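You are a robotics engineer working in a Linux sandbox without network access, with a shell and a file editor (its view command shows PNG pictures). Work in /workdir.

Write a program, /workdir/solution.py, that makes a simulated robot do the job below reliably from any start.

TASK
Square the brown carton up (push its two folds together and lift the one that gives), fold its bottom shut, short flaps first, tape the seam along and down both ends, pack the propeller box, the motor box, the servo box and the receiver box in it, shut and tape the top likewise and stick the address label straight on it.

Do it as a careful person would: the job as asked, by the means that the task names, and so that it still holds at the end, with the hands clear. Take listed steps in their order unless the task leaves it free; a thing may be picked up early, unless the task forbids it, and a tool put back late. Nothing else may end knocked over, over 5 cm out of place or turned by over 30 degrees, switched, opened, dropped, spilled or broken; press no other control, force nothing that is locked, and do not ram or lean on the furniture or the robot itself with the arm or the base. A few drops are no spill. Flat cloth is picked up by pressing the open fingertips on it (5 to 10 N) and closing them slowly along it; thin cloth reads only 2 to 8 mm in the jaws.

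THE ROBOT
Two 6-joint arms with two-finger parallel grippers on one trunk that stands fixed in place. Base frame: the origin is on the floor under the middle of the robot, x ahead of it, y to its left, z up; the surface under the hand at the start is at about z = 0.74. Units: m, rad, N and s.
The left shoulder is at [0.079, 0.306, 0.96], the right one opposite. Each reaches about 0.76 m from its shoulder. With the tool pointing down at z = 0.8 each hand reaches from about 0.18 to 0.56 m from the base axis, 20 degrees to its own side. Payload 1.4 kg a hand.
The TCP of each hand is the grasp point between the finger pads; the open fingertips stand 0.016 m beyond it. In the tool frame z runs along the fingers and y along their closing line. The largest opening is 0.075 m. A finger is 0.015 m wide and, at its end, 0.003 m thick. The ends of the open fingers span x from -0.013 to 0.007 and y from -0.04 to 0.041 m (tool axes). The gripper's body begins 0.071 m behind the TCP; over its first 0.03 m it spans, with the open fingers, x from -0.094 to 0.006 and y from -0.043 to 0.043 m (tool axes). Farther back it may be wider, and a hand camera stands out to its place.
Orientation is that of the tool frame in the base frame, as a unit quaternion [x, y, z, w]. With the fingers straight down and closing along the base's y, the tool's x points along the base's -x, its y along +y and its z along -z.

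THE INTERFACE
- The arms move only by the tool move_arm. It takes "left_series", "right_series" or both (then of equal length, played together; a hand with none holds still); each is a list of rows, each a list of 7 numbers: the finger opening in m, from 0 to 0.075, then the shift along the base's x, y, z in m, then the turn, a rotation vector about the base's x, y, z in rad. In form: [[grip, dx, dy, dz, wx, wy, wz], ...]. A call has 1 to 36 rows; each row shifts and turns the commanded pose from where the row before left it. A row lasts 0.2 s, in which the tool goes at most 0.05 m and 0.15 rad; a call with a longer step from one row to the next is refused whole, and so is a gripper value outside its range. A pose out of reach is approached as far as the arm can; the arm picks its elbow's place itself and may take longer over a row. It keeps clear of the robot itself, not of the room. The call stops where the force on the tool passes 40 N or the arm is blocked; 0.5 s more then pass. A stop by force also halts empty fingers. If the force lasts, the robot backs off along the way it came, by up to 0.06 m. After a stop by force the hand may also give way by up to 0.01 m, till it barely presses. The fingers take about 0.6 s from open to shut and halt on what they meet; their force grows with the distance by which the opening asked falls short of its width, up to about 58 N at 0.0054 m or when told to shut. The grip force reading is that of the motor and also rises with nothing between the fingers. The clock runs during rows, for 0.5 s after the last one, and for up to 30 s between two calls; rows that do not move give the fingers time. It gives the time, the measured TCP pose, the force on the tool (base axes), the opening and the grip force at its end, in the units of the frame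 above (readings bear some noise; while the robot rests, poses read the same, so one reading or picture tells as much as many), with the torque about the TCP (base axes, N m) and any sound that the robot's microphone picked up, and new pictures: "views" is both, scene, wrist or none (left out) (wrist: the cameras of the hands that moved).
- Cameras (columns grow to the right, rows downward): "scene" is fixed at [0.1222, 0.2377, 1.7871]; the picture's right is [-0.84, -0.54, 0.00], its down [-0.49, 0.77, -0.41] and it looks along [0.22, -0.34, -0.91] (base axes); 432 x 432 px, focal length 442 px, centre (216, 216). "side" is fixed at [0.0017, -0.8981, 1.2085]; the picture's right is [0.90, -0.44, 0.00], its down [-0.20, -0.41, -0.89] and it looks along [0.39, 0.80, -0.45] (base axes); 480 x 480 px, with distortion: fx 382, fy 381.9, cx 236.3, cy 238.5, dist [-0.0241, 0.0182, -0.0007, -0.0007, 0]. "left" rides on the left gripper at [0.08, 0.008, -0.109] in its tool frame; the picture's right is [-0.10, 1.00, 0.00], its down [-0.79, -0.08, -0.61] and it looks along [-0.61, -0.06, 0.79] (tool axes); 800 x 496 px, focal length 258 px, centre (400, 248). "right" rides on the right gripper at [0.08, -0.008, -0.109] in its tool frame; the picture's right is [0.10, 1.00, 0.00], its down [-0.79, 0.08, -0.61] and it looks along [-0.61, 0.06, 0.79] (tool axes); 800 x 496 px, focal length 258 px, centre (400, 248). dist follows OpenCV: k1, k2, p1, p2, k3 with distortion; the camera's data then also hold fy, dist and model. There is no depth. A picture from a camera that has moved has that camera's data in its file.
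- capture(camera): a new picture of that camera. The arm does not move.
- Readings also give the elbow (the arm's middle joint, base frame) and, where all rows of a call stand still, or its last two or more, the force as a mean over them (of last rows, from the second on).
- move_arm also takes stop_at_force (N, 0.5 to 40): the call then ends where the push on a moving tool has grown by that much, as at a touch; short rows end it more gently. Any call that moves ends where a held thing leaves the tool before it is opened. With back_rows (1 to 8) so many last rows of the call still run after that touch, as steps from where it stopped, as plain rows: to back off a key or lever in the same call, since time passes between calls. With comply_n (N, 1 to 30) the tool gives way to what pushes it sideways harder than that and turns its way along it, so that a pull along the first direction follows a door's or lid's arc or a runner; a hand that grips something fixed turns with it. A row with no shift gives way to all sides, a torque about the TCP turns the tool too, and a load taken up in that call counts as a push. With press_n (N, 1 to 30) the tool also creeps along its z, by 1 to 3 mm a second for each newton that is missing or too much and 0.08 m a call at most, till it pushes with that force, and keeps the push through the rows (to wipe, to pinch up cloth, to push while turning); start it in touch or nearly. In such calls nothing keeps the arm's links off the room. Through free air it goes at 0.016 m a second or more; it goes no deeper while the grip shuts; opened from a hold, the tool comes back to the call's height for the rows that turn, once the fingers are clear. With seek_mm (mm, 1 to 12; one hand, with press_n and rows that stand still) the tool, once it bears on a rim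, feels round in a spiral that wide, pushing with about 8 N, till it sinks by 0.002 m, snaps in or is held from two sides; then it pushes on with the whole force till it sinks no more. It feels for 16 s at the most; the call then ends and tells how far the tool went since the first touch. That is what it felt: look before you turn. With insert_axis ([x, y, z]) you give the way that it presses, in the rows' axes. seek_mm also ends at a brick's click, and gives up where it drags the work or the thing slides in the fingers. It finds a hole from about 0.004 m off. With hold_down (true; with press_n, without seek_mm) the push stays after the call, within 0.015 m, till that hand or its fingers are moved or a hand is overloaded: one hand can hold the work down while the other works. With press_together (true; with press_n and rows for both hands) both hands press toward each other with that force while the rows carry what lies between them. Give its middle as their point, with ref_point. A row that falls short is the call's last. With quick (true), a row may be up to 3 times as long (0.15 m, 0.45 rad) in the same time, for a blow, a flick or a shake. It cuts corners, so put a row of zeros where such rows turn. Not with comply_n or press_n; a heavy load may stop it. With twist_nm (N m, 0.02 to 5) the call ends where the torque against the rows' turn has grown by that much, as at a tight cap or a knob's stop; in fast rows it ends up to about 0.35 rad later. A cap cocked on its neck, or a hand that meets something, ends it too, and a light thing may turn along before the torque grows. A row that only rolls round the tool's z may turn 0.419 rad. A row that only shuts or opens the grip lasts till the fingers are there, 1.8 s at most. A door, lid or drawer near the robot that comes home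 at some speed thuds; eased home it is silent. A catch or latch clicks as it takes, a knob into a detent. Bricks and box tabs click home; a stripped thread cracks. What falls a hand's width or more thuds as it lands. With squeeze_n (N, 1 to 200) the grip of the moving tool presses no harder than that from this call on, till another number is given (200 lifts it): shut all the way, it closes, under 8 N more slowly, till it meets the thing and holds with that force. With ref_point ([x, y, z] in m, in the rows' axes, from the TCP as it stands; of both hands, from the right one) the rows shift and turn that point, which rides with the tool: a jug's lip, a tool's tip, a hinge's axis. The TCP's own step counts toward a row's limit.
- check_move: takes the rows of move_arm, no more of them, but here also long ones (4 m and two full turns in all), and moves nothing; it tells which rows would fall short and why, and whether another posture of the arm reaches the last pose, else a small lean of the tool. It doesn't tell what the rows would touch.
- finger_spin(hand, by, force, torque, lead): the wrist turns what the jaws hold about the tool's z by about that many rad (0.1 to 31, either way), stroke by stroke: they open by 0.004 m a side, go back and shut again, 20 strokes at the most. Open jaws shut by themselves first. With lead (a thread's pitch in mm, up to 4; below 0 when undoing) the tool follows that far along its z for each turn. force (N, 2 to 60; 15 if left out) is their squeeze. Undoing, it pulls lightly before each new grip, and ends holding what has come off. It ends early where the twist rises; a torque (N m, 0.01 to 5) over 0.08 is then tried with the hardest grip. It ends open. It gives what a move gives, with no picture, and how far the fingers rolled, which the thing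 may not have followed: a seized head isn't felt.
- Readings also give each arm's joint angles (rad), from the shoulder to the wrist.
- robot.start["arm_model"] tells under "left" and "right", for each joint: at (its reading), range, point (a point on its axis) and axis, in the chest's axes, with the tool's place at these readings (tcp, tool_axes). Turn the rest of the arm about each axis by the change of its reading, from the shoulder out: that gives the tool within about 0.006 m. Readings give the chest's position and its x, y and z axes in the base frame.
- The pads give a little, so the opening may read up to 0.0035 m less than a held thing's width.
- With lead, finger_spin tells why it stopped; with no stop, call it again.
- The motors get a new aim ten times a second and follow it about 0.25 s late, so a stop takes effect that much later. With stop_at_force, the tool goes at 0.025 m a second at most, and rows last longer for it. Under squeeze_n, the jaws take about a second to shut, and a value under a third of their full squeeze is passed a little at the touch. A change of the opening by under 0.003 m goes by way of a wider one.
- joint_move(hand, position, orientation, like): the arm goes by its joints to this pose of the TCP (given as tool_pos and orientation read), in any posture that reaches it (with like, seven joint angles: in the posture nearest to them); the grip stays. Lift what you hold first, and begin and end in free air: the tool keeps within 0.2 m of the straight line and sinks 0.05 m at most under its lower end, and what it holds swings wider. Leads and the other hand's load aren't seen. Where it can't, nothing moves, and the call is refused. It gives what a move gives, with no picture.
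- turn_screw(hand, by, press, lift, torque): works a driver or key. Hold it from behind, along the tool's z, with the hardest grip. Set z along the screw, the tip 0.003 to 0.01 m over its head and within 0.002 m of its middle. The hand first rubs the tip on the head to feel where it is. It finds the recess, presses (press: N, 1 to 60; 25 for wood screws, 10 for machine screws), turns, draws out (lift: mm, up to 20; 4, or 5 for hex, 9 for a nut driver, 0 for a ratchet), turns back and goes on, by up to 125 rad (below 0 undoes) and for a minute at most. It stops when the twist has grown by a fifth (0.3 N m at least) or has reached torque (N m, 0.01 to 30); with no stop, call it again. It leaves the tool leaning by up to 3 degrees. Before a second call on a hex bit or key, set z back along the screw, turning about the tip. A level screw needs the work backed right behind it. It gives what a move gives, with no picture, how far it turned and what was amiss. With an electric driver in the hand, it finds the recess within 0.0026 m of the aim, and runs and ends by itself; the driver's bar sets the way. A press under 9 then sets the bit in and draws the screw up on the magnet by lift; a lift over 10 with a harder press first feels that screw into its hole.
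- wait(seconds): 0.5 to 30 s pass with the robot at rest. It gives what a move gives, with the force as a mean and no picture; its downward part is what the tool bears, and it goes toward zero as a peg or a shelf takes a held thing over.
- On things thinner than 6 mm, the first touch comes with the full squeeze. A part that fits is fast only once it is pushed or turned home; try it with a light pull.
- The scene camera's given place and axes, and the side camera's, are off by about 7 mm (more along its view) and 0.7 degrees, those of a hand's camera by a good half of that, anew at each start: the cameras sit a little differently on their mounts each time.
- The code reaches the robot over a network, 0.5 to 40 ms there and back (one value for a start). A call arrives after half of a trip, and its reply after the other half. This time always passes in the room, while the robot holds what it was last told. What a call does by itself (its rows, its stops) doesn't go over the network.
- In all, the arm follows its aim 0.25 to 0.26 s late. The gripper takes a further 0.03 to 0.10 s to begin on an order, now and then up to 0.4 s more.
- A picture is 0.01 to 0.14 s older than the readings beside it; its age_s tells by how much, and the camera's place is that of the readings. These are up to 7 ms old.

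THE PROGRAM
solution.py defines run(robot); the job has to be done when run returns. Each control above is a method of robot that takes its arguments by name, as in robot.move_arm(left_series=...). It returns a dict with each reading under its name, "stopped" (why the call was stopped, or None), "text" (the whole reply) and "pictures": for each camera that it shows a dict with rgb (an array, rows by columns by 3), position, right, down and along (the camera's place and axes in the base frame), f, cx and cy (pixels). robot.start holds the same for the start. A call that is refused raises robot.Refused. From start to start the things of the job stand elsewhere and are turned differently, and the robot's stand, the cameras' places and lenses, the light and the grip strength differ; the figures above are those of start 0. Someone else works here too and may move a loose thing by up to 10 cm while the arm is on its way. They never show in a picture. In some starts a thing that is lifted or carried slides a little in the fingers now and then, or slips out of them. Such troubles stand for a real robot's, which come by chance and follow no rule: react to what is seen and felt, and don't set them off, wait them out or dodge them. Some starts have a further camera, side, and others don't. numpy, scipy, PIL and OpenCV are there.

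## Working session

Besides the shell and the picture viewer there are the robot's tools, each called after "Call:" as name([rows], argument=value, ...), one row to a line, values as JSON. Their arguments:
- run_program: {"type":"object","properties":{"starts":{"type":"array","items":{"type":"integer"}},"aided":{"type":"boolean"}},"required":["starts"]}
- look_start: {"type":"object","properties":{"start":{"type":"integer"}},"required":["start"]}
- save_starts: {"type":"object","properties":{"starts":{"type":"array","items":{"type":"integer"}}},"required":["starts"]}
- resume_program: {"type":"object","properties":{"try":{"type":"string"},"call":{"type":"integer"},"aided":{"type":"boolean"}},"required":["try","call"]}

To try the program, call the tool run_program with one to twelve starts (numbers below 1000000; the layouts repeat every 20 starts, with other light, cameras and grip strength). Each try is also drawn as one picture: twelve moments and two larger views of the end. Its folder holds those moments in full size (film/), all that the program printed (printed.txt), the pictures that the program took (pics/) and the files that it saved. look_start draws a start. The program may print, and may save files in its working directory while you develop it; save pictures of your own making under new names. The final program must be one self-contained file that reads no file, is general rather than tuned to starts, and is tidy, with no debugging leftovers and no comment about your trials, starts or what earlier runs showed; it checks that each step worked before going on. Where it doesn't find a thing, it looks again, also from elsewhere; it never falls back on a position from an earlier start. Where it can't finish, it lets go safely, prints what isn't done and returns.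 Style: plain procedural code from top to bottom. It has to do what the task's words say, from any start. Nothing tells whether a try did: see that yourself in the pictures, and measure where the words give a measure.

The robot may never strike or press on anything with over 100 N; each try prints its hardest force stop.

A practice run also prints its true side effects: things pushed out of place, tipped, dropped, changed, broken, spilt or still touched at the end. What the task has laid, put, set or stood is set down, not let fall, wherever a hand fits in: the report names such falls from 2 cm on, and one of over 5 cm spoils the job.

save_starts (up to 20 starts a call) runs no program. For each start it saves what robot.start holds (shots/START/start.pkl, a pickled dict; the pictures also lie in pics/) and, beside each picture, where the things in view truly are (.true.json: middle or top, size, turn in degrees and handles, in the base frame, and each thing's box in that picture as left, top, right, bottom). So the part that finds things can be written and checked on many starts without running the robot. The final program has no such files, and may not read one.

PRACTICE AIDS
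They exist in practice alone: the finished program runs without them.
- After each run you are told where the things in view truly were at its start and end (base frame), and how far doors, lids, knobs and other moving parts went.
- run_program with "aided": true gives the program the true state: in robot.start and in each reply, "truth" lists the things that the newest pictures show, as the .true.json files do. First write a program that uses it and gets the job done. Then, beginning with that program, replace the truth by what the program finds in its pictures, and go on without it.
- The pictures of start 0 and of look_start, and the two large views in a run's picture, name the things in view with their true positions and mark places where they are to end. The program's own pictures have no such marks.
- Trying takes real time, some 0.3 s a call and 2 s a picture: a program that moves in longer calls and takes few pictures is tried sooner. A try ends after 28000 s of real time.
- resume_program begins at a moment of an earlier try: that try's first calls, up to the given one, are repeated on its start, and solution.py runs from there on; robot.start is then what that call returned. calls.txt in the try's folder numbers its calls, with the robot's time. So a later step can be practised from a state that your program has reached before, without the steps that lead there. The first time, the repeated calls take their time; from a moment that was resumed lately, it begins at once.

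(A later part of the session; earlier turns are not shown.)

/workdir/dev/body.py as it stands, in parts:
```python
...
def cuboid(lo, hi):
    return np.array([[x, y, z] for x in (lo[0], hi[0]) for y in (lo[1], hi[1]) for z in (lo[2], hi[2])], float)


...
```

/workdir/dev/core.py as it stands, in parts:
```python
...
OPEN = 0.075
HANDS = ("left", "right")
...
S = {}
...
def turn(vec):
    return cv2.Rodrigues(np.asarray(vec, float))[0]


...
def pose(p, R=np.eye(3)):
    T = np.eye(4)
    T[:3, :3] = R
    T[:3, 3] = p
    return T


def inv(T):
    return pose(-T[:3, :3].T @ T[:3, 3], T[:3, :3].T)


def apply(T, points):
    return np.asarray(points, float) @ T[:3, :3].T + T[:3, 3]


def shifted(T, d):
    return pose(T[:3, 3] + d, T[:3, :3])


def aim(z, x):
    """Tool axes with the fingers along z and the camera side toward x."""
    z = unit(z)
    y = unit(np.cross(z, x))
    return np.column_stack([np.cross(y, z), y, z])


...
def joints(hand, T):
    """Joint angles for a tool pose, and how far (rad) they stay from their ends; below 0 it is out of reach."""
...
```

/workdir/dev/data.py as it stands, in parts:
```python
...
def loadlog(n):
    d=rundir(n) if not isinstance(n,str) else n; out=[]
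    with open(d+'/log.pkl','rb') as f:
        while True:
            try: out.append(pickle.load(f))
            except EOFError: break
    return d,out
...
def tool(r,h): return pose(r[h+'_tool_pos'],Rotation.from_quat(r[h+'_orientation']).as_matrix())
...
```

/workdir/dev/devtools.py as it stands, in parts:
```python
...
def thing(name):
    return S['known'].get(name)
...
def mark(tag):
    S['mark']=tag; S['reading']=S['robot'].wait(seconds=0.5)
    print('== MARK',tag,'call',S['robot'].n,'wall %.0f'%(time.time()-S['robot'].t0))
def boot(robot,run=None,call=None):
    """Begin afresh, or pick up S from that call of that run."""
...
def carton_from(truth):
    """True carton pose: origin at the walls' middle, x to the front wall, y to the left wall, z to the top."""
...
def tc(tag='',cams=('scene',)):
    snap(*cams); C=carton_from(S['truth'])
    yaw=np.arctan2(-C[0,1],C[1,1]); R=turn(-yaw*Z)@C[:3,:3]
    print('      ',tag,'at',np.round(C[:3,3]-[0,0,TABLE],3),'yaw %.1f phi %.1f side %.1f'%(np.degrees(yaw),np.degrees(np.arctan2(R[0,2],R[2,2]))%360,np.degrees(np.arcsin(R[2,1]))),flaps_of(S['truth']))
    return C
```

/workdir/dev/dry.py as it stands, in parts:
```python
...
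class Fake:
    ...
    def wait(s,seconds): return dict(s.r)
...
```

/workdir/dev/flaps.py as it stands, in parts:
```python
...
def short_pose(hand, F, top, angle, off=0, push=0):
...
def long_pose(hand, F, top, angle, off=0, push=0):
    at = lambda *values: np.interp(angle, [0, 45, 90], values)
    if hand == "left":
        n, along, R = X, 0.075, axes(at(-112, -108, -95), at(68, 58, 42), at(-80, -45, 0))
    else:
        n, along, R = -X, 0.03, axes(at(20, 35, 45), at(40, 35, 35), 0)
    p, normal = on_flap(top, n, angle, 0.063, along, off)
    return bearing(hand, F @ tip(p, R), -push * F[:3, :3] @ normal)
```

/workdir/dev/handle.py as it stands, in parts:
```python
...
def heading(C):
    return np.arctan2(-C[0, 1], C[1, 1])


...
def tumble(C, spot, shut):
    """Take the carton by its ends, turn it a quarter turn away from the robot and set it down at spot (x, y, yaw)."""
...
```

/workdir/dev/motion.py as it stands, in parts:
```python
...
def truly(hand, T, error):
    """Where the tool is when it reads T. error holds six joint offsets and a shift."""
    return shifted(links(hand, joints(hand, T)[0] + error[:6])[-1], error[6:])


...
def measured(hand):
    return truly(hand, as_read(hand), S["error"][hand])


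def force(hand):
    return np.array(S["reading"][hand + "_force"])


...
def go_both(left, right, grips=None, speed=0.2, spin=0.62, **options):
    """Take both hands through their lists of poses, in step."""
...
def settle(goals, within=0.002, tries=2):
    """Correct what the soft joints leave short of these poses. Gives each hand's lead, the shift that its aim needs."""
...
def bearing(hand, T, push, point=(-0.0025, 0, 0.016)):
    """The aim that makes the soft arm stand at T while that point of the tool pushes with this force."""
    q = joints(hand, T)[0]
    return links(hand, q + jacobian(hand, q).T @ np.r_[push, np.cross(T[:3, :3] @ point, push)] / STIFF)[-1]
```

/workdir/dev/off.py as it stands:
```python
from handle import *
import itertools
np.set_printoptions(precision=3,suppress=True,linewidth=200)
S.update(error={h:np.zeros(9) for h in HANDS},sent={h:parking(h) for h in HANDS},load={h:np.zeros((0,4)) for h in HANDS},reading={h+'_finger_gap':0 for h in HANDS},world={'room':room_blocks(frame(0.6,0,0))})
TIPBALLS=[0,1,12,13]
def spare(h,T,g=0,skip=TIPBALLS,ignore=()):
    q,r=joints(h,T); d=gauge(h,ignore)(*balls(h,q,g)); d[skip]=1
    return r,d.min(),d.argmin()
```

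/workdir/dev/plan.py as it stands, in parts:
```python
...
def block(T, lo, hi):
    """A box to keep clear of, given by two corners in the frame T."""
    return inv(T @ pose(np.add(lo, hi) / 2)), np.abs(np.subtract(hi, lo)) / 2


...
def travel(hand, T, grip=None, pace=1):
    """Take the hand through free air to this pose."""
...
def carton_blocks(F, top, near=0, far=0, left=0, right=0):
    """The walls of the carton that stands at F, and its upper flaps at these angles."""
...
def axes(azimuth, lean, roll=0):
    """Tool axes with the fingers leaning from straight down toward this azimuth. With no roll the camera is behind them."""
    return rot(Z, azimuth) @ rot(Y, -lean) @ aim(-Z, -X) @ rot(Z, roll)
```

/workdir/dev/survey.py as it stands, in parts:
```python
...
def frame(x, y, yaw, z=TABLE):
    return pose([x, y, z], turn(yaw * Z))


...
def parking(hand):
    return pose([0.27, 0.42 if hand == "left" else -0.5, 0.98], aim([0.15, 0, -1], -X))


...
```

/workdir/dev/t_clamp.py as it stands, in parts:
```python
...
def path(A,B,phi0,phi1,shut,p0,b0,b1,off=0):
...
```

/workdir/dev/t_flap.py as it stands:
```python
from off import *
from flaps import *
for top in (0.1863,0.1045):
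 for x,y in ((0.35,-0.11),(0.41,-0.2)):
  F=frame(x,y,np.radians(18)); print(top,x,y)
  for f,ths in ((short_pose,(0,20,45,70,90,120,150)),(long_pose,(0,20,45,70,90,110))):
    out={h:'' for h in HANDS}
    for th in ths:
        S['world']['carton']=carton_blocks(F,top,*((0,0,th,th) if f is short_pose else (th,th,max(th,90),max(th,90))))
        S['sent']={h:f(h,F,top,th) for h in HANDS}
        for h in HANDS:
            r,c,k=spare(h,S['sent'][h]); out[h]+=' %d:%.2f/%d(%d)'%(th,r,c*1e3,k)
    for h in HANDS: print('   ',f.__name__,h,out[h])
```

```bash
cd /workdir; sed -i 's/n, along, R = -X, 0.03,/n, along, R = -X, 0.005,/' dev/flaps.py; cat > solution.py <<'EOF'
import sys; sys.path.insert(0,'/workdir/dev')
from devtools import *
from flaps import *
import handle
def run(robot):
    boot(robot,'021',90); robot=S['robot']; robot.quiet=True
    go_both([parking('left')],[parking('right')]); C=tc('lying')
    handle.dbg=lambda tag: tc(tag)
    tumble(C,np.array([0.37,-0.14,np.radians(18)]),False)
    C=tc('up'); F=frame(*C[:2,3],heading(C)); top=0.1863
    S['world']['carton']=carton_blocks(F,top); mark('up'); robot.quiet=False
    if abs(thing('brown carton left wall')['now']-90)>6: return
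    def arc(f,seq,push,speed=0.07):
        ok=go_both(*[[f(h,F,top,t,0,push*min(1,t/30)) for t in seq] for h in HANDS],speed=speed); return ok
    G={h:short_pose(h,F,top,0,0.02) for h in HANDS}
    for h in HANDS: travel(h,G[h],0)
    settle(G); tc('ready')
    arc(short_pose,(0,15,30),3); tc(30)
    if thing('brown carton left bottom flap')['now']<12: return
    arc(short_pose,(50,70,90,110,130,150),3); tc(150,('scene','side')); robot.wait(seconds=20); tc('held')
    arc(short_pose,(125,100,75,50),0,0.1); C=tc('released',('side','scene')); mark('short')
    F=frame(*C[:2,3],heading(C)); S['world']['carton']=carton_blocks(F,top,0,0,80,80)
    G={h:long_pose(h,F,top,0,0.015) for h in HANDS}
    for h in HANDS[::-1]: travel(h,G[h],0)
    settle(G); tc('ready',('side','scene')); mark('long ready')
    for seq in ((0,10,20),(35,),(50,),(70,),(90,),(105,),(120,)):
        arc(long_pose,seq,4,0.05); tc(seq,('side','scene'))
        if max(np.linalg.norm(force(h)) for h in HANDS)>17: break
    mark('long')
EOF
python3 dev/dry.py 021 90 2>&1 | tail -2 | cut -c1-300
```

```text
dry run ok, t = 152.1
```

Call:
resume_program(try="021_start2", call=90, aided=true)

```text
start 2: the program ran to its end; ended at 148 s after 16 calls; force stops 0; side effects: none; picture: runs/030_start2/film.png
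truly, at the start (base frame, m): brown carton middle [0.401, -0.038, 0.742], turned -103.0 degrees; propeller box middle [0.577, -0.165, 0.757], turned -105.0 degrees; brown carton inside top [0.357, -0.029, 0.828], turned -103.0 degrees; motor box middle [0.305, 0.18, 0.76], turned 82.0 degrees; servo box middle [0.456, 0.267, 0.758], turned -66.0 degrees; receiver box middle [0.465, 0.155, 0.753], turned 115.0 degrees; address label middle [0.581, 0.193, 0.815], turned -103.0 degrees; brown carton back bottom flap middle [0.272, -0.184, 0.752], turned to 0.0 degrees (shut 90.0, open 0.0); brown carton back wall middle [0.364, -0.204, 0.752], turned to 178.0 degrees (shut 90.0, open 0.0); brown carton front bottom flap middle [0.309, -0.018, 0.742], turned to 0.0 degrees (shut 90.0, open 0.0); brown carton right bottom flap middle [0.268, -0.219, 0.745], turned to -0.0 degrees (shut 90.0, open 0.0); brown carton left bottom flap middle [0.321, 0.016, 0.749], turned to 0.0 degrees (shut 90.0, open 0.0); brown carton right wall middle [0.356, -0.239, 0.745], turned to 2.0 degrees (shut 90.0, open 0.0); brown carton left wall middle [0.409, -0.004, 0.749], turned to 2.0 degrees (shut 90.0, open 0.0); brown carton back top flap middle [0.455, -0.225, 0.752], turned to 0.0 degrees (shut 90.0, open 0.0); brown carton front top flap middle [0.493, -0.059, 0.742], turned to 0.0 degrees (shut 90.0, open 0.0)
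truly, at the end (base frame, m): brown carton middle [0.304, -0.145, 0.876], turned -57.0 degrees; propeller box middle [0.577, -0.165, 0.757], turned -105.0 degrees; brown carton inside top [0.376, -0.098, 0.921], turned -57.0 degrees; motor box middle [0.305, 0.18, 0.76], turned 82.0 degrees; servo box middle [0.456, 0.267, 0.758], turned -66.0 degrees; receiver box middle [0.465, 0.155, 0.753], turned 115.0 degrees; address label middle [0.581, 0.193, 0.815], turned -103.0 degrees; brown carton left wall middle [0.325, -0.036, 0.876], turned to 60.4 degrees (shut 90.0, open 0.0); brown carton right wall middle [0.456, -0.241, 0.876], turned to 60.4 degrees (shut 90.0, open 0.0); brown carton left bottom flap middle [0.325, -0.036, 0.966], turned to -0.0 degrees (shut 90.0, open 0.0); brown carton right bottom flap middle [0.456, -0.241, 0.966], turned to -0.0 degrees (shut 90.0, open 0.0); brown carton left top flap middle [0.325, -0.036, 0.787], turned to -0.0 degrees (shut 90.0, open 0.0); brown carton right top flap middle [0.456, -0.241, 0.787], turned to -0.0 degrees (shut 90.0, open 0.0); brown carton back wall middle [0.477, -0.133, 0.876], turned to 119.6 degrees (shut 90.0, open 0.0); brown carton front bottom flap middle [0.304, -0.145, 0.97], turned to 0.6 degrees (shut 90.0, open 0.0); brown carton back bottom flap middle [0.477, -0.133, 0.97], turned to -0.0 degrees (shut 90.0, open 0.0)
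truly, parts that move: brown carton back bottom flap turns from 90 (shut) to 0 (open) degrees: 0 at the start, 0 to 0 on the way, -0 at the end; brown carton back wall turns from 90 (shut) to 0 (open) degrees: 178 at the start, 88.8 to 178 on the way, 119.6 at the end; brown carton front bottom flap turns from 90 (shut) to 0 (open) degrees: 0 at the start, 0 to 0.6 on the way, 0.6 at the end; brown carton right bottom flap turns from 90 (shut) to 0 (open) degrees: -0 at the start, -0 to -0 on the way, -0 at the end; brown carton left bottom flap turns from 90 (shut) to 0 (open) degrees: 0 at the start, 0 to 0 on the way, -0 at the end; brown carton right wall turns from 90 (shut) to 0 (open) degrees: 2 at the start, 2 to 91.2 on the way, 60.4 at the end; brown carton left wall turns from 90 (shut) to 0 (open) degrees: 2 at the start, 2 to 91.2 on the way, 60.4 at the end; brown carton back top flap turns from 90 (shut) to 0 (open) degrees: 0 at the start, 0 to 0 on the way, 0 at the end
```

```bash
cd /workdir; dev/V 5 300 side:100,60,400,360
```

```text
resumed; off by [array([0. , 0.4, 0.1]), array([-0.1,  0.1,  0. ])]
       lying at [ 0.384 -0.154  0.089] yaw -13.3 phi 90.1 side 0.4 
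pitch 125
       clamped at [ 0.385 -0.154  0.089] yaw -12.5 phi 89.9 side 0.4 BW=92 LW=88 RW=88
       (0, 0.02) at [ 0.387 -0.156  0.108] yaw -12.4 phi 88.9 side 1.4 
       (np.float64(0.5555555555555556), 0.02) at [ 0.381 -0.148  0.176] yaw 2.9 phi 136.1 side 3.0 
       (np.float64(1.0), 0.02) at [ 0.366 -0.14   0.149] yaw 16.0 phi 177.6 side 5.4 BW=97 LW=83 RW=83
       (1, -0.002) at [ 0.389 -0.144  0.14 ] yaw 23.2 phi 178.8 side 2.3 BW=132 LW=48 RW=48
       up at [ 0.391 -0.139  0.136] yaw 25.5 phi 180.0 side 0.0 BW=120 LW=60 RW=60
== MARK up call 106 wall 35
(1500, 20)
```

View /workdir/tmp/m.png

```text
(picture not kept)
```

```bash
cd /workdir/dev; python3 - <<'EOF'
from data import *
from devtools import carton_from
from motion import *
for run in (30,23):
  d,L=loadlog(run); last=None
  for k,name,kw,e,s in L:
    if name=='move_arm': last=(e,s)
    if name=='capture' and last and 'truth' in e and 93<k<108:
        C=carton_from(e['truth']); r,ss=last; out=f'{run} {k} '
        for h in HANDS:
            T=truly(h,tool(r,h),ss['error'][h]); g=r[h+'_finger_gap']/2
            for y in ((g,-g) if h=='left' else (0,)):
                p=apply(T,[-0.0025,y,0.016]); out+=f" {h[0]} {(apply(inv(C),p)*1e3).round().astype(int)} z={(p[2]-0.74)*1e3:.0f}"
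            out+=f" F={np.round(r[h+'_force']).astype(int)}"
        print(out)
EOF
```

```text
30 95  l [-30 120  18] z=120 l [ 30 122 -26] z=60 F=[ 2 12 -1] r [   3 -126   -7] z=85 F=[ -1 -11  -1]
30 97  l [-32 121  18] z=143 l [ 29 121 -26] z=82 F=[ 4  9 -2] r [   4 -125   -6] z=101 F=[ -1 -10  -2]
30 99  l [-36 122  18] z=195 l [ 25 121 -26] z=184 F=[-2 12 -1] r [   2 -125   -9] z=175 F=[ -2 -11  -2]
30 101  l [-32 118  18] z=144 l [ 29 123 -25] z=185 F=[-3 12  2] r [   1 -125  -12] z=150 F=[  3 -12   0]
30 103  l [-35 111   9] z=136 l [ 27 125 -30] z=174 F=[-1  2  2] r [ 43 -87 -12] z=148 F=[ 0 -2  2]
30 105  l [-34 157  23] z=113 l [ 26 164 -20] z=157 F=[ 2 -2 -2] r [  40 -147    2] z=135 F=[-3  1  1]
23 95  l [-30 120  17] z=120 l [ 31 122 -26] z=59 F=[ 2 11  1] r [   2 -125   -6] z=86 F=[ -1 -10  -1]
23 96  l [-30 120  17] z=120 l [ 31 122 -26] z=59 F=[ 2 11  1] r [   2 -125   -6] z=86 F=[ -1 -10  -1]
23 98  l [-32 121  17] z=144 l [ 29 121 -26] z=82 F=[ 4  9 -2] r [   3 -125   -5] z=103 F=[ -1 -11  -2]
23 99  l [-32 121  18] z=144 l [ 29 121 -26] z=82 F=[ 4  9 -2] r [   3 -125   -5] z=103 F=[ -1 -11  -2]
23 101  l [-36 123  18] z=195 l [ 25 120 -26] z=183 F=[-2 12  0] r [  -2 -124   -7] z=180 F=[ -5 -10  -2]
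23 102  l [-37 123  18] z=195 l [ 24 120 -25] z=183 F=[-2 12  0] r [  -2 -124   -7] z=180 F=[ -5 -10  -2]
23 104  l [-36 124  17] z=134 l [ 25 120 -27] z=173 F=[-1 12 -1] r [  -6 -124  -11] z=159 F=[ -4 -10   0]
23 105  l [-36 124  17] z=134 l [ 25 120 -27] z=173 F=[-1 12 -1] r [  -6 -123  -11] z=159 F=[ -4 -10   0]
23 107  l [-36 123  18] z=118 l [ 26 120 -24] z=161 F=[ 2 13  5] r [ -10 -124   -3] z=139 F=[ -1 -13   3]
```

```bash
cd /workdir; cat > dev/handle.py <<'EOF'
from plan import *

END = LONG / 2 + BOARD


def heading(C):
    return np.arctan2(-C[0, 1], C[1, 1])


def clamp_axes(lean, pitch):
    n = rot(Y, pitch) @ Z
    b = np.radians(lean)
    return aim(n * np.sin(b) - Y * np.cos(b), n * np.cos(b) + Y * np.sin(b))


def fingertip(T):
    return apply(T, [-0.0025, 0, 0.016])


def tumble(C, spot, shut):
    """Take the carton by its ends, turn it a quarter turn away from the robot and set it down at spot (x, y, yaw)."""
    start = np.array([*C[:2, 3], heading(C)])
    R = turn(-start[2] * Z) @ C[:3, :3]
    phi = 90 * round(np.arctan2(R[0, 2], R[2, 2]) / (np.pi / 2))
    corners = cuboid((-0.0885, -END, -0.0545 if shut else -0.136), (0.0885, END, 0.136))
    grasp, push = (0.01 * Z, 13) if shut else (0 * Z, 9)

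    def hands(t, lift, off, pitch):
        F, turned = frame(*(start + t * (spot - start))), rot(Y, phi + 90 * t)
        middle = (lift - (corners @ turned[2]).min()) * Z + turned @ grasp
        return (F @ tip(middle + (END + 0.0045 + off) * Y, clamp_axes(33, pitch + 90 * t)),
                tip(apply(F, middle - (END + 0.001 + off) * Y), axes(76, 58, 80)), F[:3, 1])

    pitch = max(range(105, 155, 5), key=lambda p: min(joints("left", hands(t, 0.02, 0, p)[0])[1] for t in (0, 0.3, 0.6, 1)))
    lead = np.zeros((2, 3))

    def carry(steps, force, speed):
        poses = [(bearing("left", shifted(L, lead[0]), -force * a), bearing("right", shifted(R, lead[1]), force * a))
                 for L, R, a in (hands(t, lift, 0, pitch) for t, lift in steps)]
        go_both(*zip(*poses), speed=speed, spin=5 * speed)
        L, R, a = hands(*steps[-1], 0, pitch)
        miss = np.array([fingertip(T) - fingertip(measured(h)) for h, T in zip(HANDS, (L, R))])
        lead[:] += 0.6 * (miss - np.outer(miss @ a, a))
        dbg((steps[-1], (miss * 1e3).round(), (lead * 1e3).round()))
        return (miss[1] - miss[0]) @ a

    S["world"]["carton"] = [block(C, corners[0], corners[-1])]
    ready = dict(zip(HANDS, hands(0, 0, 0.025, pitch)))
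    for hand in HANDS:
        travel(hand, ready[hand], OPEN * (hand == "left"))
    ahead = settle(ready)
    go_both(*[[shifted(T, ahead[h])] for h, T in zip(HANDS, hands(0, 0, -0.003, pitch))], speed=0.04)
    carry([(0, 0)], push, 0.04)
    carry([(0, 0.02)], push, 0.06)
    for part in np.linspace(0, 1, 10)[1:].reshape(3, 3):
        carry([(t, 0.025) for t in part], push, 0.08)
    carry([(1, 0.016)], push, 0.04)
    carry([(1, 0.007)], push, 0.04)
    carry([(1, 0.005)], 0, 0.04)
    go_both(*zip(hands(1, 0.005, 0.03, pitch)[:2]), speed=0.06)
    S["world"]["carton"] = [block(frame(*spot) @ pose(-(corners @ rot(Y, phi + 90)[2]).min() * Z, rot(Y, phi + 90)), corners[0], corners[-1])]
EOF
python3 dev/dry.py 021 90 2>&1 | tail -2 | cut -c1-300
```

```text
dry run ok, t = 154.4
```

Call:
resume_program(try="021_start2", call=90, aided=true)

```text
start 2: the program ran to its end; ended at 204 s after 63 calls; force stops 0; side effects: parcel back bottom is still touched; parcel front bottom is still touched; picture: runs/031_start2/film.png
truly, at the start (base frame, m): brown carton middle [0.401, -0.038, 0.742], turned -103.0 degrees; propeller box middle [0.577, -0.165, 0.757], turned -105.0 degrees; brown carton inside top [0.357, -0.029, 0.828], turned -103.0 degrees; motor box middle [0.305, 0.18, 0.76], turned 82.0 degrees; servo box middle [0.456, 0.267, 0.758], turned -66.0 degrees; receiver box middle [0.465, 0.155, 0.753], turned 115.0 degrees; address label middle [0.581, 0.193, 0.815], turned -103.0 degrees; brown carton back bottom flap middle [0.272, -0.184, 0.752], turned to 0.0 degrees (shut 90.0, open 0.0); brown carton back wall middle [0.364, -0.204, 0.752], turned to 178.0 degrees (shut 90.0, open 0.0); brown carton front bottom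 flap middle [0.309, -0.018, 0.742], turned to 0.0 degrees (shut 90.0, open 0.0); brown carton right bottom flap middle [0.268, -0.219, 0.745], turned to -0.0 degrees (shut 90.0, open 0.0); brown carton left bottom flap middle [0.321, 0.016, 0.749], turned to 0.0 degrees (shut 90.0, open 0.0); brown carton right wall middle [0.356, -0.239, 0.745], turned to 2.0 degrees (shut 90.0, open 0.0); brown carton left wall middle [0.409, -0.004, 0.749], turned to 2.0 degrees (shut 90.0, open 0.0); brown carton back top flap middle [0.455, -0.225, 0.752], turned to 0.0 degrees (shut 90.0, open 0.0); brown carton front top flap middle [0.493, -0.059, 0.742], turned to 0.0 degrees (shut 90.0, open 0.0)
truly, at the end (base frame, m): brown carton middle [0.299, -0.214, 0.876], turned -40.0 degrees; propeller box middle [0.577, -0.165, 0.757], turned -105.0 degrees; brown carton inside top [0.355, -0.147, 0.921], turned -40.0 degrees; motor box middle [0.305, 0.18, 0.76], turned 82.0 degrees; servo box middle [0.456, 0.267, 0.758], turned -66.0 degrees; receiver box middle [0.465, 0.155, 0.753], turned 115.0 degrees; address label middle [0.581, 0.193, 0.815], turned -103.0 degrees; brown carton front bottom flap middle [0.327, -0.181, 0.927], turned to 90.3 degrees (shut 90.0, open 0.0); brown carton left bottom flap middle [0.296, -0.1, 0.923], turned to 90.0 degrees (shut 90.0, open 0.0); brown carton back bottom flap middle [0.41, -0.092, 0.969], turned to 12.2 degrees (shut 90.0, open 0.0); brown carton back wall middle [0.416, -0.085, 0.876], turned to 92.3 degrees (shut 90.0, open 0.0); brown carton right bottom flap middle [0.418, -0.199, 0.922], turned to 91.8 degrees (shut 90.0, open 0.0); brown carton left wall middle [0.264, -0.071, 0.876], turned to 87.8 degrees (shut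 90.0, open 0.0); brown carton right wall middle [0.45, -0.228, 0.876], turned to 87.8 degrees (shut 90.0, open 0.0); brown carton front top flap middle [0.299, -0.213, 0.783], turned to 0.5 degrees (shut 90.0, open 0.0); brown carton back top flap middle [0.415, -0.087, 0.783], turned to 2.1 degrees (shut 90.0, open 0.0)
truly, parts that move: brown carton back bottom flap turns from 90 (shut) to 0 (open) degrees: 0 at the start, -1.5 to 14.4 on the way, 12.2 at the end; brown carton back wall turns from 90 (shut) to 0 (open) degrees: 178 at the start, 89.3 to 178 on the way, 92.3 at the end; brown carton front bottom flap turns from 90 (shut) to 0 (open) degrees: 0 at the start, -1.5 to 90.3 on the way, 90.3 at the end; brown carton right bottom flap turns from 90 (shut) to 0 (open) degrees: -0 at the start, -0 to 150.5 on the way, 91.8 at the end; brown carton left bottom flap turns from 90 (shut) to 0 (open) degrees: 0 at the start, 0 to 147.4 on the way, 90 at the end; brown carton right wall turns from 90 (shut) to 0 (open) degrees: 2 at the start, 2 to 90.7 on the way, 87.8 at the end; brown carton left wall turns from 90 (shut) to 0 (open) degrees: 2 at the start, 2 to 90.7 on the way, 87.8 at the end; brown carton back top flap turns from 90 (shut) to 0 (open) degrees: 0 at the start, -0.7 to 2.1 on the way, 2.1 at the end
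```

```bash
cd /workdir; dev/V 5 300 side:100,60,400,360 | tr -d '\n' | sed 's/np.float64//g; s/array//g; s/  */ /g; s/\(#[0-9]\|==\| ((\)/\n&/g'
```

```text
resumed; off by [([0. , 0.4, 0.1]), ([-0.1, 0.1, 0. ])] lying at [ 0.384 -0.154 0.089] yaw -13.3 phi 90.1 side 0.4
 ((0, 0), ([[ 0., 4., -4.], [-0., 1., -1.]]), ([[-1., 0., -2.], [-0., 0., -0.]])) at [ 0.386 -0.153 0.089] yaw -13.7 phi 90.1 side 0.2
 ((0, 0.02), ([[1., 4., 0.], [1., 0., 3.]]), ([[-0., 0., -2.], [ 0., -0., 2.]])) at [ 0.384 -0.153 0.104] yaw -13.7 phi 90.4 side -0.1
 (((0.3333333333333333), 0.025), ([[-1., 8., -4.], [ 3., 3., 3.]]), ([[-1., 0., -5.], [ 2., -0., 4.]])) at [ 0.376 -0.151 0.165] yaw -3.2 phi 119.2 side 0.9
 (((0.6666666666666666), 0.025), ([[-7., 5., -2.], [ 2., 3., -1.]]), ([[-5., -0., -6.], [ 3., 0., 3.]])) at [ 0.372 -0.145 0.182] yaw 6.5 phi 148.0 side 0.3
 (((1.0), 0.025), ([[ 0., 3., 4.], [ 4., 2., -1.]]), ([[-4., -0., -3.], [ 5., 1., 3.]])) at [ 0.359 -0.14 0.155] yaw 17.6 phi 179.6 side 0.2
 ((1, 0.016), ([[-0., 3., 1.], [ 2., 1., -1.]]), ([[-4., -0., -3.], [ 7., 1., 2.]])) at [ 0.36 -0.14 0.147] yaw 17.9 phi 179.8 side 0.9 BW=92 LW=88 RW=88
 ((1, 0.007), ([[ 0., 3., -1.], [ 1., 1., -1.]]), ([[-3., 0., -3.], [ 7., 1., 2.]])) at [ 0.361 -0.139 0.139] yaw 17.9 phi 180.0 side 1.3 BW=93 LW=87 RW=87
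 ((1, 0.005), ([[ 2., -0., 4.], [-4., 2., 0.]]), ([[-3., 0., -1.], [ 6., 1., 2.]])) at [ 0.361 -0.139 0.136] yaw 18.5 phi 180.0 side -0.0 BW=93 LW=87 RW=87 up at [ 0.361 -0.139 0.136] yaw 18.5 phi 180.0 side -0.0 BW=93 LW=87 RW=87
== MARK up call 115 wall 31
#116 t=154.4 L e=[-4 0 -3] a=2.5 F=[ 0 1 -2] g=0.0002 
#117 t=155.5 R e=[-4 -1 0] a=2.2 F=[ 1 -1 1] g=0.0 
#118 t=156.3 L e=[-2 0 -4] a=1.5 F=[ 0 0 -2] g=0.0002 R e=[-4 -2 -2] a=1.6 F=[ 3 -2 1] g=0.0 ready at [ 0.361 -0.139 0.136] yaw 18.5 phi 180.0 side -0.0 BW=93 LW=87 RW=87
#120 t=158.1 L e=[-2 6 -5] a=1.1 F=[-3 6 0] g=0.0002 R e=[ 9 -7 -1] a=3.1 F=[ 2 -4 0] g=0.0 30 at [ 0.36 -0.133 0.136] yaw 17.0 phi 180.0 side 0.0 BW=95 LB=28 LW=85 RB=23 RW=85
#122 t=161.8 L e=[ 7 -18 6] a=5.2 F=[-1 -1 1] g=0.0002 R e=[-5 8 -2] a=3.2 F=[-2 2 2] g=0.0 150 at [ 0.361 -0.136 0.136] yaw 16.5 phi 180.0 side -0.0 BB=-2 BW=92 FB=-2 LB=144 LW=88 RB=148 RW=88
#125 t=182.4 held at [ 0.361 -0.136 0.136] yaw 16.5 phi 180.0 side 0.0 BW=92 FB=-2 LB=147 LW=88 RB=150 RW=88
#127 t=185.5 L e=[ 1 2 -4] a=0.8 F=[ 2 -2 1] g=0.0002 R e=[ 0 -6 -5] a=2.9 F=[2 0 1] g=0.0 released at [ 0.361 -0.136 0.136] yaw 16.3 phi 180.0 side 0.0 BW=92 FB=-2 LB=90 LW=88 RB=92 RW=88
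#130 t=186.6 
== MARK short call 130 wall 61
#131 t=190.8 R e=[-5 -2 -2] a=1.6 F=[0 0 1] g=0.0 
#132 t=193.9 L e=[ 3 0 -2] a=1.6 F=[0 0 1] g=0.0002 
#133 t=194.8 L e=[ 3 -1 0] a=1.1 F=[-2 0 1] g=0.0002 R e=[-4 -5 -4] a=2.5 F=[-2 0 -1] g=0.0 
#134 t=195.6 L e=[ 3 -2 2] a=1.2 F=[1 0 0] g=0.0002 R e=[-3 -5 -3] a=2.1 F=[1 0 1] g=0.0 ready at [ 0.361 -0.136 0.136] yaw 16.0 phi 180.0 side 0.0 BW=92 FB=-2 LB=90 LW=88 RB=92 RW=88
#137 t=196.7 
== MARK long ready call 137 wall 69
#138 t=198.5 L e=[ 8 1 -1] a=1.7 F=[7 2 0] g=0.0002 R e=[-12 -11 -9] a=4.3 F=[-4 -3 0] g=0.0 (0, 10, 20) at [ 0.371 -0.132 0.136] yaw 36.8 phi 180.0 side -0.0 BB=10 BW=92 FB=10 LB=90 LW=88 RB=92 RW=88
#141 t=199.8 L e=[14 1 -1] a=3.1 F=[8 4 2] g=0.0002 R e=[-16 -9 -9] a=4.4 F=[-6 -3 1] g=0.0 (35,) at [ 0.367 -0.136 0.136] yaw 38.6 phi 180.0 side 0.0 BB=14 BW=92 FB=29 FT=2 LB=90 LW=88 RB=92 RW=88
#144 t=200.8 L e=[15 1 1] a=2.9 F=[7 3 2] g=0.0002 R e=[-16 -12 -8] a=5.2 F=[-7 -5 2] g=0.0 (50,) at [ 0.363 -0.144 0.136] yaw 44.2 phi 180.0 side 0.0 BB=10 BW=92 FB=50 FT=2 LB=90 LW=88 RB=92 RW=88
#147 t=202.1 L e=[14 3 1] a=2.7 F=[6 3 2] g=0.0002 R e=[-19 -13 -6] a=5.5 F=[-4 -3 7] g=0.0 (70,) at [ 0.358 -0.149 0.136] yaw 47.2 phi 180.0 side 0.0 BB=6 BW=92 FB=74 FT=3 LB=90 LW=88 RB=92 RW=88
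#150 t=203.4 L e=[16 2 5] a=3.2 F=[8 3 5] g=0.0002 R e=[-13 -8 1] a=3.3 F=[-6 -6 20] g=0.0 (90,) at [ 0.357 -0.15 0.136] yaw 48.9 phi 180.0 side 0.0 BB=12 BT=2 BW=92 FB=90 LB=90 LW=88 RB=92 RW=88
#153 t=204.5 
== MARK long call 153 wall 85(1500, 600)
```

View /workdir/tmp/m.png

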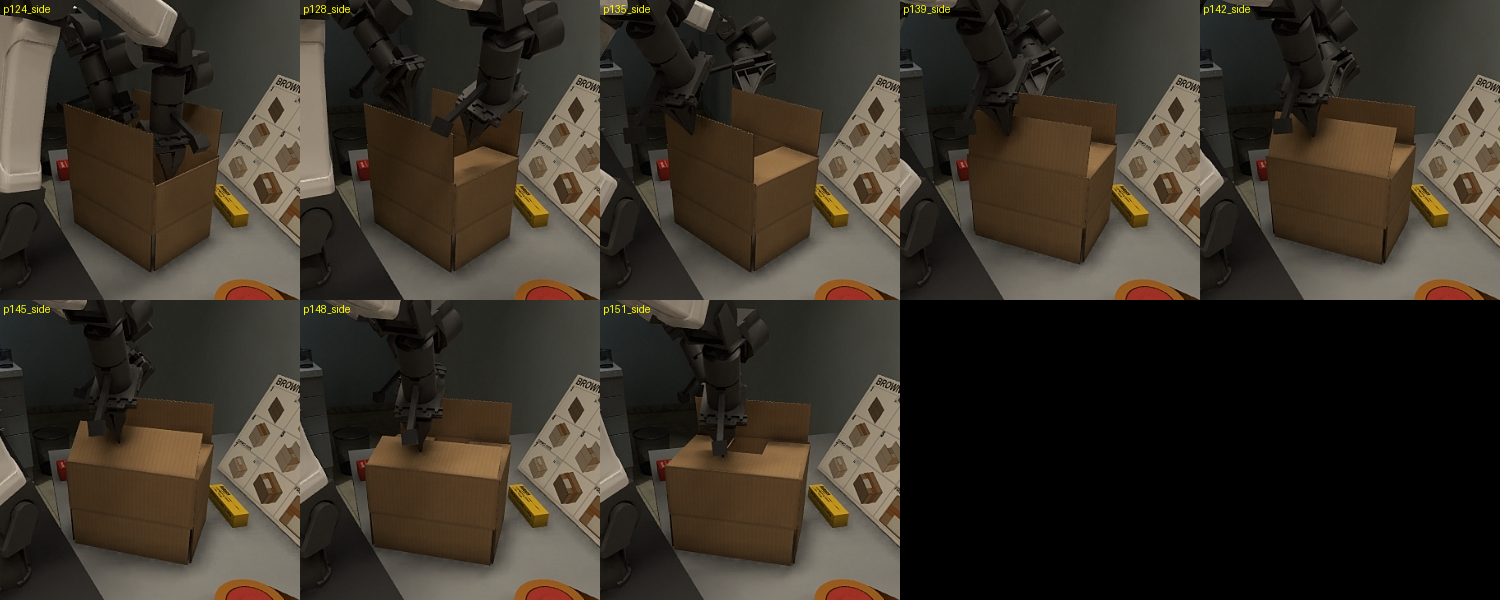

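```bash
cd /workdir; python3 - <<'EOF'
s=open('dev/flaps.py').read()
s=s.replace("n, along, R = X, 0.075, axes(at(-112, -108, -95), at(68, 58, 42), at(-80, -45, 0))","n, along, R = X, 0.07, axes(at(-114, -112, -110), at(68, 60, 52), at(-80, -45, -10))")
s=s.replace("n, along, R = -X, 0.005, axes(at(20, 35, 45), at(40, 35, 35), 0)","n, along, R = -X, 0.06, axes(at(15, 25, 35), at(40, 45, 48), 0)")
s=s.replace("angle, 0.063, along","angle, 0.06, along")
open('dev/flaps.py','w').write(s)
EOF
cd dev; python3 t_flap.py | grep long; cd ..; cat > solution.py <<'EOF'
import sys; sys.path.insert(0,'/workdir/dev')
from devtools import *
from flaps import *
def run(robot):
    boot(robot,'031',130); robot=S['robot']; top=0.1863
    C=tc(); F=frame(*C[:2,3],heading(C)); S['world']['carton']=carton_blocks(F,top,0,0,90,90)
    def arc(f,seq,push,speed=0.07):
        ok=go_both(*[[f(h,F,top,t,0,push*min(1,t/30)) for t in seq] for h in HANDS],speed=speed); return ok
    G={h:long_pose(h,F,top,0,0.015) for h in HANDS}
    for h in HANDS[::-1]: travel(h,G[h],0)
    settle(G); tc('ready',('side','scene'))
    for seq in ((0,10,20),(35,50),(70,),(90,)):
        arc(long_pose,seq,5,0.05); tc(seq,('side','scene'))
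        if max(np.linalg.norm(force(h)) for h in HANDS)>19: break
    robot.wait(seconds=25); tc('held')
    arc(long_pose,(70,50,30),0,0.08); C=tc('released',('side','scene'))
    F=frame(*C[:2,3],heading(C)); S['world']['carton']=carton_blocks(F,top,50,50,90,90)
    travel('left',parking('left')); travel('right',pose([0.3,-0.46,0.93],aim(-Z,-X)),OPEN); tc('parked',('side','scene','right')); print(thing('red tape gun'))
    mark('long')
EOF
python3 dev/dry.py 031 130 2>&1 | tail -2 | cut -c1-300
```

```text
    long_pose left  0:0.42/5(14) 20:0.51/10(14) 45:0.62/14(14) 70:0.74/17(2) 90:0.82/15(2) 110:0.82/2(2)
    long_pose right  0:0.81/10(15) 20:0.84/18(15) 45:0.78/27(14) 70:0.72/24(14) 90:0.65/18(2) 110:0.58/8(2)
    long_pose left  0:0.34/5(14) 20:0.46/10(14) 45:0.64/14(14) 70:0.79/17(2) 90:0.87/15(2) 110:0.87/2(2)
    long_pose right  0:0.81/10(15) 20:0.82/18(15) 45:0.80/27(14) 70:0.76/24(14) 90:0.72/18(2) 110:0.65/8(2)
    long_pose left  0:0.42/5(14) 20:0.51/10(14) 45:0.62/14(14) 70:0.74/17(2) 90:0.82/15(2) 110:0.82/2(2)
    long_pose right  0:0.55/10(15) 20:0.54/18(15) 45:0.51/27(14) 70:0.47/23(33) 90:0.43/18(2) 110:0.38/8(2)
    long_pose left  0:0.49/5(14) 20:0.58/10(14) 45:0.69/14(14) 70:0.79/17(2) 90:0.87/15(2) 110:0.87/2(2)
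    long_pose right  0:0.50/10(15) 20:0.52/18(15) 45:0.52/27(14) 70:0.52/24(14) 90:0.50/18(2) 110:0.46/8(2)
dry run ok, t = 207.3
```

Call:
resume_program(try="031_start2", call=130, aided=true)

```text
start 2: the program ran to its end; ended at 238 s after 29 calls; force stops 0; side effects: none; picture: runs/032_start2/film.png
truly, at the start (base frame, m): brown carton middle [0.401, -0.038, 0.742], turned -103.0 degrees; propeller box middle [0.577, -0.165, 0.757], turned -105.0 degrees; brown carton inside top [0.357, -0.029, 0.828], turned -103.0 degrees; motor box middle [0.305, 0.18, 0.76], turned 82.0 degrees; servo box middle [0.456, 0.267, 0.758], turned -66.0 degrees; receiver box middle [0.465, 0.155, 0.753], turned 115.0 degrees; address label middle [0.581, 0.193, 0.815], turned -103.0 degrees; brown carton back bottom flap middle [0.272, -0.184, 0.752], turned to 0.0 degrees (shut 90.0, open 0.0); brown carton back wall middle [0.364, -0.204, 0.752], turned to 178.0 degrees (shut 90.0, open 0.0); brown carton front bottom flap middle [0.309, -0.018, 0.742], turned to 0.0 degrees (shut 90.0, open 0.0); brown carton right bottom flap middle [0.268, -0.219, 0.745], turned to -0.0 degrees (shut 90.0, open 0.0); brown carton left bottom flap middle [0.321, 0.016, 0.749], turned to 0.0 degrees (shut 90.0, open 0.0); brown carton right wall middle [0.356, -0.239, 0.745], turned to 2.0 degrees (shut 90.0, open 0.0); brown carton left wall middle [0.409, -0.004, 0.749], turned to 2.0 degrees (shut 90.0, open 0.0); brown carton back top flap middle [0.455, -0.225, 0.752], turned to 0.0 degrees (shut 90.0, open 0.0); brown carton front top flap middle [0.493, -0.059, 0.742], turned to 0.0 degrees (shut 90.0, open 0.0)
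truly, at the end (base frame, m): brown carton middle [0.275, -0.159, 0.876], turned -71.0 degrees; propeller box middle [0.577, -0.165, 0.757], turned -105.0 degrees; brown carton inside top [0.357, -0.131, 0.921], turned -71.0 degrees; motor box middle [0.305, 0.18, 0.76], turned 82.0 degrees; servo box middle [0.456, 0.267, 0.758], turned -66.0 degrees; receiver box middle [0.465, 0.155, 0.753], turned 115.0 degrees; address label middle [0.581, 0.193, 0.815], turned -103.0 degrees; red tape gun middle [0.34, -0.461, 0.769], turned -3.0 degrees; brown carton right wall middle [0.397, -0.249, 0.876], turned to 87.7 degrees (shut 90.0, open 0.0); brown carton right bottom flap middle [0.385, -0.208, 0.922], turned to 91.8 degrees (shut 90.0, open 0.0); brown carton right top flap middle [0.397, -0.249, 0.787], turned to -0.0 degrees (shut 90.0, open 0.0); brown carton front bottom flap middle [0.308, -0.148, 0.953], turned to 53.4 degrees (shut 90.0, open 0.0); brown carton front top flap middle [0.274, -0.159, 0.783], turned to -1.1 degrees (shut 90.0, open 0.0); brown carton back bottom flap middle [0.408, -0.12, 0.953], turned to 53.4 degrees (shut 90.0, open 0.0); brown carton back wall middle [0.441, -0.109, 0.876], turned to 92.3 degrees (shut 90.0, open 0.0); brown carton left bottom flap middle [0.331, -0.06, 0.923], turned to 89.9 degrees (shut 90.0, open 0.0)
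truly, parts that move: brown carton back bottom flap turns from 90 (shut) to 0 (open) degrees: 0 at the start, -1.5 to 90.3 on the way, 53.4 at the end; brown carton back wall turns from 90 (shut) to 0 (open) degrees: 178 at the start, 89.3 to 178 on the way, 92.3 at the end; brown carton front bottom flap turns from 90 (shut) to 0 (open) degrees: 0 at the start, -1.5 to 90.3 on the way, 53.4 at the end; brown carton right bottom flap turns from 90 (shut) to 0 (open) degrees: -0 at the start, -0 to 150.5 on the way, 91.8 at the end; brown carton left bottom flap turns from 90 (shut) to 0 (open) degrees: 0 at the start, 0 to 147.4 on the way, 89.9 at the end; brown carton right wall turns from 90 (shut) to 0 (open) degrees: 2 at the start, 2 to 90.7 on the way, 87.7 at the end; brown carton left wall turns from 90 (shut) to 0 (open) degrees: 2 at the start, 2 to 90.7 on the way, 87.7 at the end; brown carton back top flap turns from 90 (shut) to 0 (open) degrees: 0 at the start, -0.2 to 1.4 on the way, 1.4 at the end
```

```bash
cd /workdir; dev/V 4 380 side:100,60,400,360; cp tmp/m.png tmp/m1.png; python3 dev/mont.py L 1 1100 right
```

```text
resumed; off by [array([ 0. ,  0.3, -0.1]), array([-0.1,  0.1,  0.1])]
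        at [ 0.361 -0.136  0.136] yaw 16.3 phi 180.0 side 0.0 BW=92 FB=-2 LB=90 LW=88 RB=92 RW=88
#132 t=190.3 R e=[-6 -2 -3] a=1.8 F=[-1  0 -2] g=0.0001 
#133 t=194.4 L e=[ 1 -2  3] a=1.6 F=[0 0 0] g=0.0001 
#134 t=195.2 L e=[ 1 -2  3] a=1.7 F=[-4  0 -1] g=0.0001 R e=[-4 -4 -3] a=2.1 F=[0 1 1] g=0.0001 
       ready at [ 0.361 -0.136  0.136] yaw 15.9 phi 180.1 side 0.0 BW=92 FB=-2 LB=90 LW=88 RB=92
#137 t=197.2 L e=[14 -1 -1] a=3.0 F=[5 2 0] g=0.0001 R e=[-16 -13 -10] a=5.0 F=[-6 -2  4] g=0.0001 
       (0, 10, 20) at [ 0.356 -0.135  0.136] yaw 17.8 phi 180.1 side -0.0 BB=13 BW=92 FB=14 LB=90 LW=88 RB=92
#140 t=198.8 L e=[11 -5  8] a=3.4 F=[7 0 6] g=0.0001 R e=[-10  -6  -4] a=2.4 F=[-5 -2  7] g=0.0001 
       (35, 50) at [ 0.358 -0.134  0.136] yaw 18.1 phi 180.1 side 0.1 BB=50 BW=92 FB=47 LB=90 LW=88 RB=92 RW=88
#143 t=200.1 L e=[ 3 -7  9] a=3.5 F=[ 4 -1  4] g=0.0001 R e=[-3 -1  1] a=1.4 F=[-4 -2  8] g=0.0001 
       (70,) at [ 0.359 -0.133  0.136] yaw 18.1 phi 180.2 side 0.2 BB=74 BW=92 FB=75 FT=-2 LB=90 LW=88 RB=92 RW=88
#146 t=201.3 L e=[-2 -9 11] a=4.4 F=[3 0 6] g=0.0001 R e=[12  8 14] a=5.3 F=[0 1 9] g=0.0001 
       (90,) at [ 0.359 -0.133  0.136] yaw 18.1 phi 180.1 side 0.2 BB=90 BW=92 FB=90 FT=-2 LB=90 LW=88 RB=92 RW=88
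#149 t=227.0 
       held at [ 0.359 -0.133  0.136] yaw 18.1 phi 180.1 side 0.2 BB=90 BW=92 FB=90 FT=-2 LB=90 LW=88 RB=92 RW=88
#151 t=229.4 L e=[ 4 -1 -1] a=2.0 F=[-4  0 -1] g=0.0001 R e=[ 0  0 -1] a=1.2 F=[ 0 -1 -1] g=0.0001 
       released at [ 0.358 -0.134  0.136] yaw 17.8 phi 180.1 side 0.0 BB=53 BW=92 FB=53 LB=90 LW=88 RB=92
#154 t=232.5 L e=[ 7 -3  0] a=2.6 F=[3 1 2] g=0.0001 
#155 t=236.6 R e=[-2 -6 -1] a=2.6 F=[-3  1 -1] g=0.0745 
       parked at [ 0.358 -0.134  0.136] yaw 17.9 phi 179.9 side 0.0 BB=53 BW=92 FB=53 LB=90 RB=92 RW=88
{'name': 'red tape gun', 'centre': [0.34, -0.461, 0.769], 'size': [0.307, 0.125, 0.058], 'yaw': -3.0, 'tilt': 0, 'foot_top_z': [0.74, 0.798], 'handles': [[0.246, -0.474, 0.769]]}
#159 t=237.9 
== MARK long call 159 wall 101
(1520, 760)
(1100, 682)
```

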